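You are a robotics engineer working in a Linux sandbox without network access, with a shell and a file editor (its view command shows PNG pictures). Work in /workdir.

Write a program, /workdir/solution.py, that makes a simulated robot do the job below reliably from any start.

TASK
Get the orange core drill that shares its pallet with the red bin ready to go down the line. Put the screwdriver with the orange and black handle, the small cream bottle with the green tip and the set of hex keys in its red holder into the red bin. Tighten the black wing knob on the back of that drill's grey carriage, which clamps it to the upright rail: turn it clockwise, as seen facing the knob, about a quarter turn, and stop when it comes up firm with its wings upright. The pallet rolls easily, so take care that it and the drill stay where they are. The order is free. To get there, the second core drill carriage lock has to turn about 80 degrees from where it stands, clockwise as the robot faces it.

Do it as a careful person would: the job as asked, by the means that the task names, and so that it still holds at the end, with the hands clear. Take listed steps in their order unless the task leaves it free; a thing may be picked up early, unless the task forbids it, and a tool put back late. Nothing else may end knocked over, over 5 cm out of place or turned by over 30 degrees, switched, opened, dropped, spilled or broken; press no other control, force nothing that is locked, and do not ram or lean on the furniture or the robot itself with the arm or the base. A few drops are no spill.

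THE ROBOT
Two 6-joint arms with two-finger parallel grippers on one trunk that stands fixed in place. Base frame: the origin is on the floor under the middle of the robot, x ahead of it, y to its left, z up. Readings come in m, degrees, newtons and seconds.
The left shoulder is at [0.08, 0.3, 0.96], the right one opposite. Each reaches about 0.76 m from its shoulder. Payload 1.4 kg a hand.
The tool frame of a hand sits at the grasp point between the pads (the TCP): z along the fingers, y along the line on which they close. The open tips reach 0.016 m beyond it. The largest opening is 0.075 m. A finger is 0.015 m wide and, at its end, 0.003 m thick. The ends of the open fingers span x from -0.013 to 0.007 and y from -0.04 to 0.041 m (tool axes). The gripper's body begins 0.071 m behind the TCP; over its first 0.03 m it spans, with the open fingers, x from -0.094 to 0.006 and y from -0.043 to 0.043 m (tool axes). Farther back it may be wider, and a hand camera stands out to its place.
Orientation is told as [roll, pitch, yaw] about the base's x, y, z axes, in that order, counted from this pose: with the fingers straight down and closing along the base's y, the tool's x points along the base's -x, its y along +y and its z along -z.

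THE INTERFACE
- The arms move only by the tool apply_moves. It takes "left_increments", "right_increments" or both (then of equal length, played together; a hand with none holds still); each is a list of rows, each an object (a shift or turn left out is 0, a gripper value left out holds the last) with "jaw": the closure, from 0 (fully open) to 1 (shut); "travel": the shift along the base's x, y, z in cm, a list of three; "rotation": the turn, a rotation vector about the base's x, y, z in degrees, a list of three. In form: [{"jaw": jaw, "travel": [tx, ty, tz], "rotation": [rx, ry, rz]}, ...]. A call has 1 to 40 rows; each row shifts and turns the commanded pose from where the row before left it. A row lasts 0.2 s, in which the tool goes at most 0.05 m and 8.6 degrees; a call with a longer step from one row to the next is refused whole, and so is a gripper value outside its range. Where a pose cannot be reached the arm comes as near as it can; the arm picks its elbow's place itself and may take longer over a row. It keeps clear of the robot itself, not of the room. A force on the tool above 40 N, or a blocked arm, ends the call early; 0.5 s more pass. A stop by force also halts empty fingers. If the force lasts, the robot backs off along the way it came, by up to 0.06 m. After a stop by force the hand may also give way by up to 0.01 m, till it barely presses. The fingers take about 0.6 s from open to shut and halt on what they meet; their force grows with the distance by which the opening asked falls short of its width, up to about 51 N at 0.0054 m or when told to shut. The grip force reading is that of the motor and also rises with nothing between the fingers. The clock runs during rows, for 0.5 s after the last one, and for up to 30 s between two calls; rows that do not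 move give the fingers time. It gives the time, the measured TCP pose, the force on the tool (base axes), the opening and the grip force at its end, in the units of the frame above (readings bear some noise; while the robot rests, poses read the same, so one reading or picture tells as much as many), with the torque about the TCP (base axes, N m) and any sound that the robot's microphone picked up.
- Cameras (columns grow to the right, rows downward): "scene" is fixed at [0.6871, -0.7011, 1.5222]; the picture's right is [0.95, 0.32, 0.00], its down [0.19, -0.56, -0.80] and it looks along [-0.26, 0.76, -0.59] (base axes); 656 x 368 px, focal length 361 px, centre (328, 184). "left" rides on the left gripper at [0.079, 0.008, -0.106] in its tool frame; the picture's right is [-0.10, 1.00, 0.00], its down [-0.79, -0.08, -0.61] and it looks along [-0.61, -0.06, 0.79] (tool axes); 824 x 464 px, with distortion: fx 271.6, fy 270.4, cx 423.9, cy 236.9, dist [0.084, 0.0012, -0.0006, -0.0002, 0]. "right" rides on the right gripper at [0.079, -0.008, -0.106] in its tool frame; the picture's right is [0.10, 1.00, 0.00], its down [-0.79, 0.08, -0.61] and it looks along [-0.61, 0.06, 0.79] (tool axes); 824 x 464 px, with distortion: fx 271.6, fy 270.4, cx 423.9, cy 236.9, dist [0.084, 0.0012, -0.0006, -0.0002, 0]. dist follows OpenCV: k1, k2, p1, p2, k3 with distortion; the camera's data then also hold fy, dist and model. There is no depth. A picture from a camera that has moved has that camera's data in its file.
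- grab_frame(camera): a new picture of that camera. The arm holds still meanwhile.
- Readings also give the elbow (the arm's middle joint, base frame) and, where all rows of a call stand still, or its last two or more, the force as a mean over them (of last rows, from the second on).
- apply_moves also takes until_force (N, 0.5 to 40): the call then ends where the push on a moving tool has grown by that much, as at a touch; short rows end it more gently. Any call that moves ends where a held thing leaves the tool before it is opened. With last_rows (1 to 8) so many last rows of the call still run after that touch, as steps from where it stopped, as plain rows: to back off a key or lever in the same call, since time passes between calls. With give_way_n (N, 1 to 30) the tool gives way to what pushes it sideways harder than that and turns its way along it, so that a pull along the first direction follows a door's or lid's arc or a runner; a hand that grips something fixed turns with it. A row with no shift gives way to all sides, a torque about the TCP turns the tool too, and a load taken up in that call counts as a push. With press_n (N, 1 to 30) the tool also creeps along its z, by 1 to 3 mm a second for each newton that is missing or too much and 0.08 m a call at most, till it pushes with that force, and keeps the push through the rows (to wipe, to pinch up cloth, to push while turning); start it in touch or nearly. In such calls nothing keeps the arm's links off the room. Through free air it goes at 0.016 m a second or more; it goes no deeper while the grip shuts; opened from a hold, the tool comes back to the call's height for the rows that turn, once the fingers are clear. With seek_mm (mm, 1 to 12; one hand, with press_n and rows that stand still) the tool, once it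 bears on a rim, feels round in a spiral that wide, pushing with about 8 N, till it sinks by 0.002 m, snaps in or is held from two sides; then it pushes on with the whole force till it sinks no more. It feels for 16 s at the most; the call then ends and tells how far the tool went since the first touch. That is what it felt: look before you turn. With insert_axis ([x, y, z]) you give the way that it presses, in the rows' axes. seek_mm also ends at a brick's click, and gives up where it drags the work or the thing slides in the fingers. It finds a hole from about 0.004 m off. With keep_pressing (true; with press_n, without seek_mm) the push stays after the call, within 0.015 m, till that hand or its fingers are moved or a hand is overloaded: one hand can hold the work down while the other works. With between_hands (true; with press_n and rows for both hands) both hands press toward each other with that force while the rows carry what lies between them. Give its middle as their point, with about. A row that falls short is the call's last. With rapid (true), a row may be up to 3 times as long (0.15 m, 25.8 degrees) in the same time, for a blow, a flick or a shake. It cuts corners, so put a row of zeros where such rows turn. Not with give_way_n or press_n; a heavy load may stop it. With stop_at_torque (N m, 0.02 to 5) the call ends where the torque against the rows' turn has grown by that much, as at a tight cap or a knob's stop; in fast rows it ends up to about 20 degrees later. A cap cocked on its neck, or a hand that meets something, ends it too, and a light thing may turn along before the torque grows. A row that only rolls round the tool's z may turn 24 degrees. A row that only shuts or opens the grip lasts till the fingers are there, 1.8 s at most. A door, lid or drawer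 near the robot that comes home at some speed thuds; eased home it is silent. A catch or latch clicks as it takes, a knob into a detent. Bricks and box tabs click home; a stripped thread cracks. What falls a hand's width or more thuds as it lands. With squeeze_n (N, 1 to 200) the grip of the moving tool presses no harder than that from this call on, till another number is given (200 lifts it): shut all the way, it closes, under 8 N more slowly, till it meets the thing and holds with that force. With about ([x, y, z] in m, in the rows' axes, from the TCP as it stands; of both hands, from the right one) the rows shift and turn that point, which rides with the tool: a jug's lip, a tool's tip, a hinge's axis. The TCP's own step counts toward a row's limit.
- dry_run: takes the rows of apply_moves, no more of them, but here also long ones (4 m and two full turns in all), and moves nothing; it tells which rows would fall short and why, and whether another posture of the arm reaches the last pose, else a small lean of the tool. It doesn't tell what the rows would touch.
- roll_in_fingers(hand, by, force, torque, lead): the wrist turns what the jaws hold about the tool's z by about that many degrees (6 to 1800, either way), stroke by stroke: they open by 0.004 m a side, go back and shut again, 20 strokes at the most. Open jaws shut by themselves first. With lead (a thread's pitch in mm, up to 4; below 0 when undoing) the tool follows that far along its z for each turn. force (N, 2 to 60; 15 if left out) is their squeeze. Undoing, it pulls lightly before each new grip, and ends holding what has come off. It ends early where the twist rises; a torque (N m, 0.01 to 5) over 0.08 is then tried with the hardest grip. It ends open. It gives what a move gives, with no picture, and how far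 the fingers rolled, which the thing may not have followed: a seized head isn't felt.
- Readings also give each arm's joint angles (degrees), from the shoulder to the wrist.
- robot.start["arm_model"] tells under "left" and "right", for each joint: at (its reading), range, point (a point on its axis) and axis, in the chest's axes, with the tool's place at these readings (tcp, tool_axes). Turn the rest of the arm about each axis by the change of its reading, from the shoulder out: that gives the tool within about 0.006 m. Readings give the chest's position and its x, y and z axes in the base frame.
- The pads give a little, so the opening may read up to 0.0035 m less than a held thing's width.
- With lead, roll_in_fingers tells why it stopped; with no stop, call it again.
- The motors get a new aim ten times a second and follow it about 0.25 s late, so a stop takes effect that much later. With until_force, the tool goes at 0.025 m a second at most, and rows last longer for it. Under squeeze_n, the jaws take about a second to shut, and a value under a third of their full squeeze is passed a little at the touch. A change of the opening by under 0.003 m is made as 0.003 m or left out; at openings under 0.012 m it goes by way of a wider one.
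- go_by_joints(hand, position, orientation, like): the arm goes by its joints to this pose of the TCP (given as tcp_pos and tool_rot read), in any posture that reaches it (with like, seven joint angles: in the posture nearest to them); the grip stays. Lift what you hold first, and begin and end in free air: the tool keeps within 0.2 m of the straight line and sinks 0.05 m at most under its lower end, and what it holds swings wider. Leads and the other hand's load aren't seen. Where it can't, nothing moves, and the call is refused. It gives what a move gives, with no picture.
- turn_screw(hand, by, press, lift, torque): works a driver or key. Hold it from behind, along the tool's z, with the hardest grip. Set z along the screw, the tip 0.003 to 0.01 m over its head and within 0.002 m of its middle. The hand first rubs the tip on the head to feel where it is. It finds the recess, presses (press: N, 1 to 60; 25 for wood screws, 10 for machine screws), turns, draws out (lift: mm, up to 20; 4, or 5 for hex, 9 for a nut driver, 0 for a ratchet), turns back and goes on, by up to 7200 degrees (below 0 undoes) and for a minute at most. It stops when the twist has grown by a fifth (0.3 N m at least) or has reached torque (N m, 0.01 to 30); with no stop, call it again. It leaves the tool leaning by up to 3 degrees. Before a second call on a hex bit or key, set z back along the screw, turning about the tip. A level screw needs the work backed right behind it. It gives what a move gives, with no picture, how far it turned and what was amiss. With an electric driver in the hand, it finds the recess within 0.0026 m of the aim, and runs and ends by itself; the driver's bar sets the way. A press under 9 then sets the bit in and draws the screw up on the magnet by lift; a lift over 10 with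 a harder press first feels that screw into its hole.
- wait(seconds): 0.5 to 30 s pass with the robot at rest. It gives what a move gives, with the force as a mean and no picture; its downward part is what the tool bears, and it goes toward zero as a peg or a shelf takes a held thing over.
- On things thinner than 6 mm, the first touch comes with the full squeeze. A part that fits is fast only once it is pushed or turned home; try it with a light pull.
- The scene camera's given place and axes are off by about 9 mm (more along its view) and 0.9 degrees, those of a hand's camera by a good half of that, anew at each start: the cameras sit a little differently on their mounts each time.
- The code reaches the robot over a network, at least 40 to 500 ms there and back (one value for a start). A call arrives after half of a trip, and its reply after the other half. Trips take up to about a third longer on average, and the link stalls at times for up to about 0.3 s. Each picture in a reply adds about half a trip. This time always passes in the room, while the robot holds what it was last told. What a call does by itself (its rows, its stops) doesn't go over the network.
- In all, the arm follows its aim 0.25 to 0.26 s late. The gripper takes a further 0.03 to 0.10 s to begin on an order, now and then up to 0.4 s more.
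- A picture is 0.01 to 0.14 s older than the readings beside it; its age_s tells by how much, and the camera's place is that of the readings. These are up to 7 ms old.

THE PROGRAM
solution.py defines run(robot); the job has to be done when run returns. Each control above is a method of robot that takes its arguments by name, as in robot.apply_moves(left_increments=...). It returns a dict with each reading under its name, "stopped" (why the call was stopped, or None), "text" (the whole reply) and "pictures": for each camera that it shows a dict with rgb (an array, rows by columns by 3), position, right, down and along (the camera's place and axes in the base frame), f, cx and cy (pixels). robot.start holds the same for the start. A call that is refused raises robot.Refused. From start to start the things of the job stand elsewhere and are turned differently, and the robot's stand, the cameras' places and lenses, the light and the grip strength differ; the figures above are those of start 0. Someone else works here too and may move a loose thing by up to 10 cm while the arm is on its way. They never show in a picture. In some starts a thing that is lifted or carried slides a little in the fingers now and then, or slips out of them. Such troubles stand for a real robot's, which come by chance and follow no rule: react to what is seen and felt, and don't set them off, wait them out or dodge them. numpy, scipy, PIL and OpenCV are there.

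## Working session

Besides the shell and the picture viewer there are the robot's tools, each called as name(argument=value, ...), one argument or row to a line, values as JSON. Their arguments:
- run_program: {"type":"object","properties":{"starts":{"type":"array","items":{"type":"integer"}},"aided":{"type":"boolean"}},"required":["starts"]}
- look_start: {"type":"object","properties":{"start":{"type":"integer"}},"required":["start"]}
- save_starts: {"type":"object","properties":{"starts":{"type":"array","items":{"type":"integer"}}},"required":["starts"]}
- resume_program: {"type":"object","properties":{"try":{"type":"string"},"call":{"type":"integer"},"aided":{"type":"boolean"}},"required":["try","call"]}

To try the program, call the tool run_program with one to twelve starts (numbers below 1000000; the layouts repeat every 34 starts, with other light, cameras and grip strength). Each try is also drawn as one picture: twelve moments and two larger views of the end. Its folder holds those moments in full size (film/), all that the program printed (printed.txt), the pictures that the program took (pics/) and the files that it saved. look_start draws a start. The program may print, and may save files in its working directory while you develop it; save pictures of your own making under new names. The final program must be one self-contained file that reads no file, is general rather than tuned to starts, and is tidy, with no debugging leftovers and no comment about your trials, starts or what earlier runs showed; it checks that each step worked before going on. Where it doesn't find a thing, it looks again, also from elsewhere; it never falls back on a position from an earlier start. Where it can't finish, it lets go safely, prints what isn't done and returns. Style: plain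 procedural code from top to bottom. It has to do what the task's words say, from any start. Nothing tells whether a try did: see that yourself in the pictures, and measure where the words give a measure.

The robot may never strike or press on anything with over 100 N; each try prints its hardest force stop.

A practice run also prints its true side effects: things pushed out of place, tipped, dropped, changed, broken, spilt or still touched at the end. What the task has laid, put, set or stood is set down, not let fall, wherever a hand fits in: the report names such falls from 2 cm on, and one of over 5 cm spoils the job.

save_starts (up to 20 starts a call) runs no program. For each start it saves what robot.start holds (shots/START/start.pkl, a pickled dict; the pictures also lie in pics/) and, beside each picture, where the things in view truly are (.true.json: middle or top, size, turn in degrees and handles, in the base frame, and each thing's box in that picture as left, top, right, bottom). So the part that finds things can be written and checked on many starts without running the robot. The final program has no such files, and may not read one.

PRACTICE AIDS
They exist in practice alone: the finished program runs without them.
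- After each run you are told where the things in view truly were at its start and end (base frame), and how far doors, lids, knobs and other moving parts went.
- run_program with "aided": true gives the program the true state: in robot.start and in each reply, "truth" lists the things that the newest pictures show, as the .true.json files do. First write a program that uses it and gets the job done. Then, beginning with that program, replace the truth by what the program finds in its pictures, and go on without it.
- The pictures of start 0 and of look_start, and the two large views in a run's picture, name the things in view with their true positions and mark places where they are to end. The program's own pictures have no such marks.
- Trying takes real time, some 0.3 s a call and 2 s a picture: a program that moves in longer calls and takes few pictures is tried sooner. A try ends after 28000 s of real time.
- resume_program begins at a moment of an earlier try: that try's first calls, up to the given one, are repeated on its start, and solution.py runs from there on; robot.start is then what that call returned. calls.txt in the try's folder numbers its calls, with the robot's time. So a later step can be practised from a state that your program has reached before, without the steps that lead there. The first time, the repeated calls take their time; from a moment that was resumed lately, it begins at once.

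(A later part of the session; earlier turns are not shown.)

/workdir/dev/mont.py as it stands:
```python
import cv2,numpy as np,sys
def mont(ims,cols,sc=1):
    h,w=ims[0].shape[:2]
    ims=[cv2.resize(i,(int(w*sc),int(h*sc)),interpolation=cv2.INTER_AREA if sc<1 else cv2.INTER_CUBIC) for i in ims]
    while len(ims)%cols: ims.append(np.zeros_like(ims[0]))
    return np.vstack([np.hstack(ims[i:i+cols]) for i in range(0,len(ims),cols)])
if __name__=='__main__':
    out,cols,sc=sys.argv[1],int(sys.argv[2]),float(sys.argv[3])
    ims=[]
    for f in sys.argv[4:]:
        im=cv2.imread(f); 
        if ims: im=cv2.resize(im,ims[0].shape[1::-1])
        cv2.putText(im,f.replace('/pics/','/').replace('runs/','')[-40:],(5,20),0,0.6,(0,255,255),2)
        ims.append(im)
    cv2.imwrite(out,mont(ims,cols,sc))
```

```bash
cd /workdir; cut -c1-210 runs/008_start0/log.txt
```

```text
[    6]   jaw left 0 -> 0.0
[   36]   jaw right 0 -> 0.0
[   62]   search bin 16 True
[   62]   search drill 16 True
[   62]   search knob 14 True
[   62]   search bottle 16 True
[   62]   search hex keys 16 True
[   62]   search screwdriver 16 True
[   62] survey [0, 1, 0, 3, 3, 5, 6, 7, 7, 7, 8, 8, 8, 8, 8, 8] bin -3,5,0 0.4 | bott -2,7,0 | hex  -3,5,0 -0.1 | scre -1,5,1 0.6 | knob -3,7,-2 -0.3 drill yaw 1.0
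[   62]   fit left [-0.   0.5  0.1 -0.4 -0.6 -1.   0.9 -0.2 -1.2  0.8 -0.7 -0.1 -0.9  0.5  0.6  0.2 -0.9  0.1]
[   62]   fit right [-0.7  0.2  0.4  0.2 -1.4  0.7 -0.9  0.2  0.3  0.6 -0.8  0.1  0.9 -0.5 -0.1 -0.4 -0.7 -0.1]
[   62] PLAN call 33 screwdriver right bin=False cost 11.0 tilt 42 open 54 spot [505.7  73.1 737.4] drop 1
[   87]   jaw right 54 -> 53.4
[   89] look 16 right links 6 play 0.4: bin -3,5,0 0.4 | bott -2,7,0 | hex  -3,5,0 -0.1 | scre -1,5,1 0.6 | knob -3,7,-2 -0.3 
[   91]   glide right [ 525.7 -255.9  781.4] err [-2.7  0.1 -1.2] 0.8 F [-0.8, -1.7, 2.4] w 53.4
[   91] look 17 right links 6 play 0.5: bin -3,5,0 0.4 | bott -2,7,0 | hex  -3,5,0 -0.1 | scre -3,6,1 0.6 | knob -3,7,-2 -0.3 
[   95]   glide right [ 526.2 -251.8  741.6] err [-0.2 -1.3 -0.8] 0.3 F [3.5, 1.0, -1.4] w 53.4
[   95] look 18 right links 3 play 0.4: bin -3,5,0 0.4 | bott -2,7,0 | hex  -3,5,0 -0.1 | scre -2,4,1 4.7 | knob -3,7,-2 -0.3 
[   97]    TRUTH moved screwdriver [-2. -4.  0.] tilt 2 
[   97]   jaw right 0 -> 32.5
[   99]   glide right [ 520.9 -259.7  830. ] err [-1.2 -1.6 -0.4] 0.7 F [0.8, 0.9, -2.5] w 32.5
[  103] look 19 right links 6 play 0.7: bin -92,-35,0 20.2 | bott -1,5,0 | hex  -3,5,0 -0.1 | scre -7,1,0 7.1 | knob -3,7,-2 -0.3 grip [ 40.9   0.  -29.5]
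[  103] PLAN call 45 screwdriver right bin=False cost 11.0 tilt 42 open 54 spot [524.6  47.2 737.4] drop 1
[  105] look 20 right links 6 play 1.0: bin -92,-35,0 20.2 | bott -3,7,0 | hex  -3,5,0 -0.1 | scre -1,2,-2 7.1 | knob -3,7,-2 -0.3 grip [ 40.6   1.9 -24.7]
[  105] PLAN call 47 screwdriver right bin=False cost 11.0 tilt 42 open 54 spot [523.8  50.5 737.4] drop 1
[  110]   glide right [570.5  38.7 817.4] err [ 0.  -0.7 -1. ] 0.4 F [2.5, 2.3, -2.2] w 32.5
[  115]   glide right [570.8  45.5 742.7] err [-0.7 -0.6 -2.6] 0.3 F [2.4, 1.9, -1.9] w 32.5
[  116]    TRUTH moved screwdriver [-1. -1. -3.] tilt 0 
[  116]   jaw right 46 -> 45.5
[  118]   glide right [570.   37.1 829.4] err [ 0.2 -1.7 -2.1] 0.5 F [0.9, 0.9, -3.1] w 45.5
[  118] look 21 right links 6 play 1.0: bin -92,-35,0 20.2 | bott -4,7,0 | hex  -3,5,0 -0.1 | scre -2,4,-0 6.8 | knob -3,7,-2 -0.3 
[  118] PLAN call 55 screwdriver left bin=True cost 4.4 tilt 28 open 54 spot [460.8 174.8 740.4] drop 4
[  125]   jaw left 54 -> 54.5
[  129] look 22 left links 6 play 0.6: bin -92,-35,0 20.2 | bott -2,6,0 | hex  -3,5,0 -0.1 | scre -1,7,-0 -0.4 | knob -3,7,-2 -0.3 
[  129] SETBACK call 59 <run_path>.Setback: the screwdriver is no longer where it was
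[  132] PLAN call 60 screwdriver left bin=True cost 4.4 tilt 27 open 64 spot [461.6 175.  740.4] drop 4
[  133]   jaw left 64 -> 64.4
[  134] look 23 left links 6 play 0.6: bin -92,-35,0 20.2 | bott -1,6,0 | hex  -3,5,0 -0.1 | scre -0,8,-0 -4.6 | knob -3,7,-2 -0.3 
[  137]   glide left [568.8  42.5 778.7] err [-1.3  1.6 -0.2] 0.4 F [-0.5, -0.6, 1.2] w 64.4
[  137] look 24 left links 6 play 0.4: bin -92,-35,0 20.2 | bott -0,5,0 | hex  -2,6,0 0.2 | scre -1,8,-0 -2.5 | knob -3,7,-2 -0.3 
[  142]   glide left [568.8  43.8 738.7] err [-2.1  1.9 -1.4] 0.4 F [-2.6, 1.9, 2.5] w 64.4
[  142] look 25 left links 6 play 0.3: bin -92,-35,0 20.2 | bott 5,-3,0 | hex  -2,5,0 -1.0 | scre -1,7,-0 -2.3 | knob -3,7,-2 -0.3 
[  145]   glide left [568.8  43.1 738.7] err [ 0.8 -0.8 -0.7] 0.3 F [-4.7, 2.2, 1.6] w 64.4
[  147]   jaw left 0 -> 32.8
[  149]   glide left [570.4  41.5 828.2] err [-3.8  1.6 -7.8] 1.0 F [0.0, 1.0, -3.1] w 32.8
[  152]   search bin 1 True
[  152] look 26 left links 6 play 0.6: bin -23,6,0 -3.2 | bott 3,1,0 | hex  -2,6,0 -0.5 | scre 1,6,-5 -0.7 | knob -3,7,-1 -0.3 grip [ 43.4   0.1 -14.5]
[  152] PLAN call 75 screwdriver left bin=True cost 4.4 tilt 27 open 64 spot [530.8 220.7 740.4] drop 4
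[  156] look 27 left links 5 play 0.7: bin -12,8,0 -2.9 | bott 1,2,0 | hex  -2,6,0 -0.5 | scre 0,4,-6 -1.8 | knob -3,7,-1 -0.3 grip [ 43.8  -0.3 -14.1]
[  156] PLAN call 77 screwdriver left bin=True cost 4.4 tilt 27 open 64 spot [542.9 223.5 740.4] drop 4
[  160]   glide left [577.4 193.3 819.6] err [-1.4  0.  -1.8] 0.2 F [6.1, -0.7, -2.3] w 32.8
[  164]   glide left [577.5 193.4 744.6] err [-4.1  0.   2.6] 1.1 F [-7.6, 1.3, 4.5] w 32.5
[  165]    TRUTH moved screwdriver [  3.   1. -23.] tilt 22 
[  165]   jaw left 46 -> 45.5
[  167]   glide left [577.7 193.2 838. ] err [-0.5  0.6 -0.7] 0.4 F [1.3, -0.2, -1.5] w 45.5
[  167] look 28 left links 5 play 0.7: bin -5,8,0 -1.5 | bott 0,3,0 | hex  -2,6,0 -0.5 | scre -1,5,-1 -2.2 | knob -3,7,-1 -0.3 
[  167] PLAN call 85 hex keys left bin=True cost 12.8 tilt 38 open 68 spot [507.9 220.7 754.5] drop 20
[  171]   jaw left 68 -> 67.6
[  174] look 29 left links 5 play 0.9: bin -5,8,0 -1.5 | bott -3,13,0 | hex  -2,5,0 -0.4 | scre -1,5,-1 -2.2 | knob -3,7,-1 -0.3 
[  177]   glide left [458.4 -42.2 779.7] err [-1.2  0.7 -2.7] 0.4 F [-3.8, 2.1, 0.3] w 67.6
[  177] look 30 left links 1 play 0.2: bin -5,8,0 -1.5 | bott -11,111,0 | hex  -2,5,0 -0.6 | scre -1,5,-1 -2.2 | knob -3,7,-1 -0.3 
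[  177] SETBACK call 90 <run_path>.Setback: the bottle is no longer where it was
[  180] PLAN call 91 hex keys left bin=True cost 10.8 tilt 4 open 68 spot [507.  224.1 738.5] drop 5
[  180]   jaw left 68 -> 67.6
[  187]   search bottle 1 True
[  187] look 31 left links 6 play 1.3: bin -5,8,0 -1.5 | bott -0,7,0 | hex  -2,5,0 -0.3 | scre -1,5,-1 -2.2 | knob -3,7,-1 -0.3 
[  187] SETBACK call 93 <run_path>.Setback: the bottle is no longer where it was
[  189] PLAN call 94 hex keys right bin=False cost 9.2 tilt 37 open 68 spot [485.5  37.2 735.5] drop 1
[  195]   jaw right 68 -> 68.4
[  198] look 32 right links 6 play 0.6: bin -5,8,0 0.2 | bott 1,8,0 | hex  -3,2,0 -0.4 | scre -1,5,-1 -2.2 | knob -3,7,-1 -0.3 
[  201]   glide right [468.  -29.1 779.4] err [-1.4 -2.  -2.1] 0.5 F [-1.0, 0.6, 2.0] w 68.4
[  201] look 33 right links 6 play 0.6: bin -5,8,0 0.3 | bott 2,8,0 | hex  -1,5,0 0.3 | scre -1,5,-1 -2.2 | knob -3,7,-1 -0.3 
[  205]   glide right [470.  -26.7 739.4] err [ 0.6  0.3 -1. ] 0.2 F [2.3, 1.1, -0.9] w 68.4
[  205] look 34 right links 2 play 0.6: bin -5,8,0 0.3 | bott 9,11,0 | hex  -1,6,0 0.1 | scre -1,5,-1 -2.2 | knob -3,7,-1 -0.3 
[  207]   jaw right 0 -> 35.7
[  209]   glide right [471.  -27.4 828.5] err [-7.2 -5.  -9.3] 1.8 F [-0.2, -0.6, -5.1] w 35.7
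[  211] look 35 right links 6 play 0.8: bin -4,8,0 0.6 | bott -5,2,0 | hex  -1,9,-7 0.5 | scre -1,5,-1 -2.2 | knob -3,7,-1 -0.3 grip [8.1 0.3 7.7]
[  211] PLAN call 107 hex keys right bin=False cost 9.2 tilt 37 open 68 spot [483.   36.4 735.5] drop 1
[  216]   glide right [484.7  40.  820.9] err [-1.9 -3.9 -7.4] 1.3 F [2.7, 1.8, -3.5] w 35.7
[  220]   glide right [484.7  40.  745.9] err [-4.2 -3.6  0.4] 1.3 F [-1.2, -0.5, 4.3] w 35.7
[  221]    TRUTH moved hex keys [ -1.  -3. -10.] tilt 0 
[  221]   jaw right 49 -> 48.7
[  223]   glide right [483.3  37.6 835.1] err [ 1.1 -2.4 -0.9] 0.8 F [2.9, 3.0, -0.5] w 48.7
[  223] look 36 right links 6 play 1.0: bin -5,5,0 0.3 | bott -5,3,0 | hex  -5,-5,2 1.0 | scre -2,3,-1 -2.2 | knob -3,6,-1 -0.3 
[  223] PLAN call 115 hex keys left bin=True cost 6.2 tilt -1 open 58 spot [508.  220.8 738.8] drop 5
[  231]   jaw left 58 -> 58.6
[  234] look 37 left links 6 play 0.5: bin -5,5,0 0.3 | bott -2,4,0 | hex  -3,2,2 0.6 | scre -2,3,-1 -2.2 | knob -3,6,-1 -0.3 
[  236]   glide left [468.7  11.8 780.2] err [ 0.3  1.4 -1. ] 0.2 F [-0.3, -0.3, 0.6] w 58.6
[  236] look 38 left links 6 play 0.7: bin -5,5,0 0.3 | bott -2,4,0 | hex  -3,2,2 0.6 | scre -2,3,-1 -2.2 | knob -3,6,-1 -0.3 
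[  241]   glide left [468.8  11.7 740.2] err [-0.2  1.  -0.7] 0.4 F [-0.7, -0.1, -2.1] w 58.6
[  241] look 39 left links 5 play 0.4: bin -5,5,0 0.3 | bott -2,4,0 | hex  -4,0,2 0.6 | scre -2,3,-1 -2.2 | knob -3,6,-1 -0.3 
[  243]   glide left [468.1   9.7 740.2] err [ 0.2 -0.4  0.7] 0.3 F [-0.8, 0.5, -2.3] w 58.6
[  245]   jaw left 0 -> 35.7
[  246]   glide left [468.1   8.2 832.8] err [-6.2  3.3 -7.4] 1.2 F [-1.0, 0.7, -3.6] w 35.7
[  250] look 40 left links 6 play 0.4: bin -4,6,0 -0.3 | bott -2,4,0 | hex  -5,1,-6 0.6 | scre -2,2,-6 2.4 | knob -3,6,-1 -0.3 grip [-16.6  -0.3  13.8]
[  250] PLAN call 130 hex keys left bin=True cost 6.2 tilt -1 open 58 spot [508.3 219.9 754.8] drop 21
[  252] look 41 left links 6 play 0.9: bin -5,5,0 0.6 | bott -2,4,0 | hex  -4,2,-7 0.2 | scre 0,3,-10 2.5 | knob -3,6,-1 -0.3 grip [-17.6  -0.6  14.6]
[  252] PLAN call 132 hex keys left bin=True cost 6.2 tilt -1 open 58 spot [509.5 218.9 746.8] drop 13
[  257]   glide left [503.3 203.8 837.9] err [-3.5  1.6 -3.5] 0.8 F [-1.1, -0.4, -4.0] w 35.7
[  261]   glide left [503.5 203.7 762.9] err [-2.7  0.4 -2. ] 0.6 F [-7.6, 0.3, 1.4] w 35.7
[  262]    TRUTH moved hex keys [-1. -1. -6.] tilt 10 
[  262]   jaw left 49 -> 48.7
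[  264]   glide left [503.4 204.4 850.1] err [-2.7  0.9 -0.7] 0.1 F [-1.8, 1.2, -1.4] w 48.7
[  264] look 42 left links 6 play 0.5: bin -4,5,0 0.1 | bott -2,4,0 | hex  -4,6,-3 -0.6 | scre -1,3,-8 2.5 | knob -3,6,-1 -0.3 
[  264] PLAN call 140 bottle left bin=True cost 2.3 tilt 54 open 60 spot [610.8 231.6 787. ] drop 5
[  266]   jaw left 60 -> 59.7
[  270] look 43 left links 6 play 0.5: bin -4,5,0 0.1 | bott -7,6,0 | hex  -4,6,-3 -0.6 | scre -1,3,-8 2.5 | knob -3,6,-1 -0.3 
[  273]   glide left [552.7 -32.6 825. ] err [-2.6  2.1 -2.2] 0.4 F [-4.3, 3.0, 1.8] w 59.7
[  273] look 44 left links 6 play 0.6: bin -4,5,0 0.1 | bott 1,4,0 | hex  -4,6,-3 -0.6 | scre -1,3,-8 2.5 | knob -3,6,-1 -0.3 
[  277]   glide left [560.7 -34.9 785. ] err [-2.8 -0.5 -3.3] 0.3 F [-0.1, -0.3, -1.5] w 59.7
[  277] look 45 left links 6 play 0.5: bin -4,5,0 0.1 | bott 5,2,0 | hex  -4,6,-3 -0.6 | scre -1,3,-8 2.5 | knob -3,6,-1 -0.3 
[  280]   glide left [564.5 -36.6 785. ] err [-0.9  0.5 -0.2] 0.2 F [-6.0, 3.6, 0.2] w 59.7
[  282]   jaw left 0 -> 36.8
[  284]   glide left [564.4 -34.6 874.3] err [-3.1  1.  -6.6] 1.1 F [-0.2, 0.1, -3.0] w 36.8
[  288] look 46 left links 6 play 0.3: bin -40,65,0 -27.4 | bott 1,1,0 | hex  -4,6,-3 -0.6 | scre -1,3,-8 2.5 | knob -3,6,-1 -0.3 grip [0.1 0.  2.8]
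[  288] PLAN call 154 bottle left bin=True cost 2.3 tilt 54 open 60 spot [579.7 262.6 787. ] drop 5
[  292]   search hex keys 1 True
[  292]   search screwdriver 1 False
[  292] look 47 left links 6 play 1.3: bin 19,35,0 -36.5 | bott -2,-0,0 | hex  -90,-152,-12 70.8 | scre LOST | knob -3,6,-1 -0.3 grip [ 0.1 -0.   2.8]
[  292] PLAN call 156 bottle left bin=True cost 2.3 tilt 54 open 60 spot [572.5 267.5 787. ] drop 5
[  298]   glide left [571.5 269.4 863.8] err [-2.8 -0.8 -2.5] 0.7 F [-4.5, -0.6, -0.7] w 36.8
[  303]   glide left [571.5 269.4 788.8] err [ 23.8 -16.7  56.7] 11.9 F [-0.8, -2.5, 13.9] w 36.8
[  304]    TRUTH moved bottle [  33.  -44. -105.] tilt 90 
[  304]     ['heard: thud']
[  304]   jaw left 50 -> 49.6
[  307]   glide left [573.  264.5 885.2] err [-1.1  7.3 -2.9] 2.7 F [0.6, -0.5, -1.7] w 49.6
[  307]   search bottle 1 False
[  307]   search screwdriver 1 True
[  307] look 48 left links 6 play 1.2: bin 14,41,0 -35.1 | bott LOST | hex  -57,-140,-12 74.1 | scre -1,21,16 -30.6 | knob -3,5,-1 -0.3 
[  311]   jaw left 0 -> 0.0
[  315]   search screwdriver 1 False
[  315] look 49 left links 6 play 0.6: bin 7,33,0 -30.9 | bott LOST | hex  -57,-140,-12 74.1 | scre 15,12,44 -36.8 | knob -3,5,-1 -0.3 
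[  318]   search bottle 1 True
[  318]   search hex keys 1 True
[  318]   search screwdriver 1 True
[  318] look 50 left links 6 play 1.3: bin 2,29,0 -25.3 | bott -7,8,4 -84.7 | hex  5,-19,1 1.6 | scre 78,-67,-3 3.6 | knob -3,5,-1 -0.3 
[  318] PLAN none
[  325] END bin 2,29,0 -25.3 | bott -7,8,4 -84.7 | hex  5,-19,1 1.6 | scre 78,-67,-3 3.6 | knob -3,5,-1 -0.3 real 1013 cpu 64 views 51
```

View /workdir/runs/008_start0/film.png

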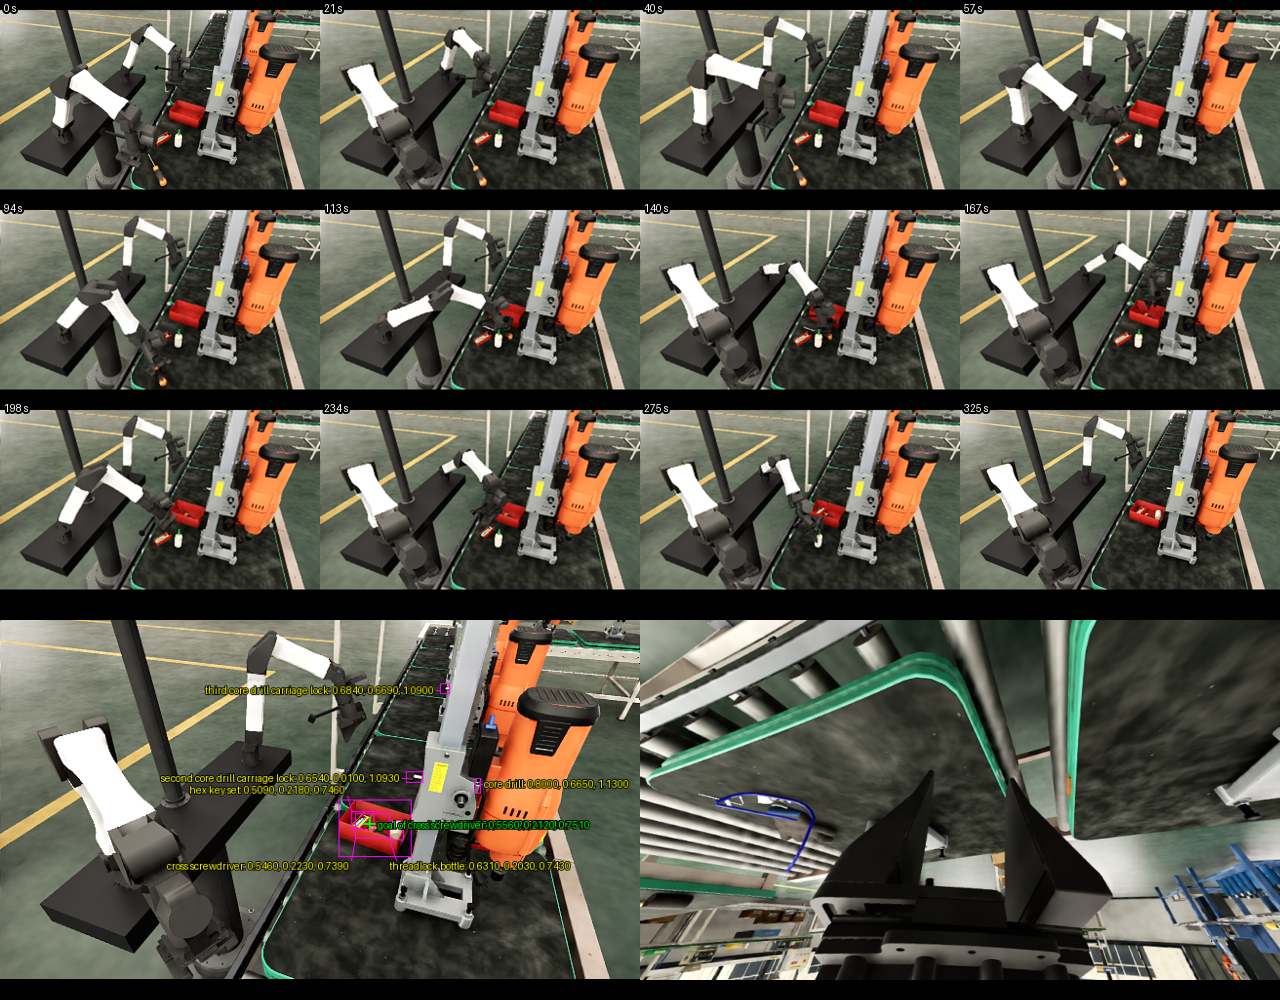

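```bash
cd /workdir && python dev/mont.py out/m.png 2 0.95 runs/008_start0/look{018,019,025,027,030,044,046,042}.jpg
```

```text
(no output)
```

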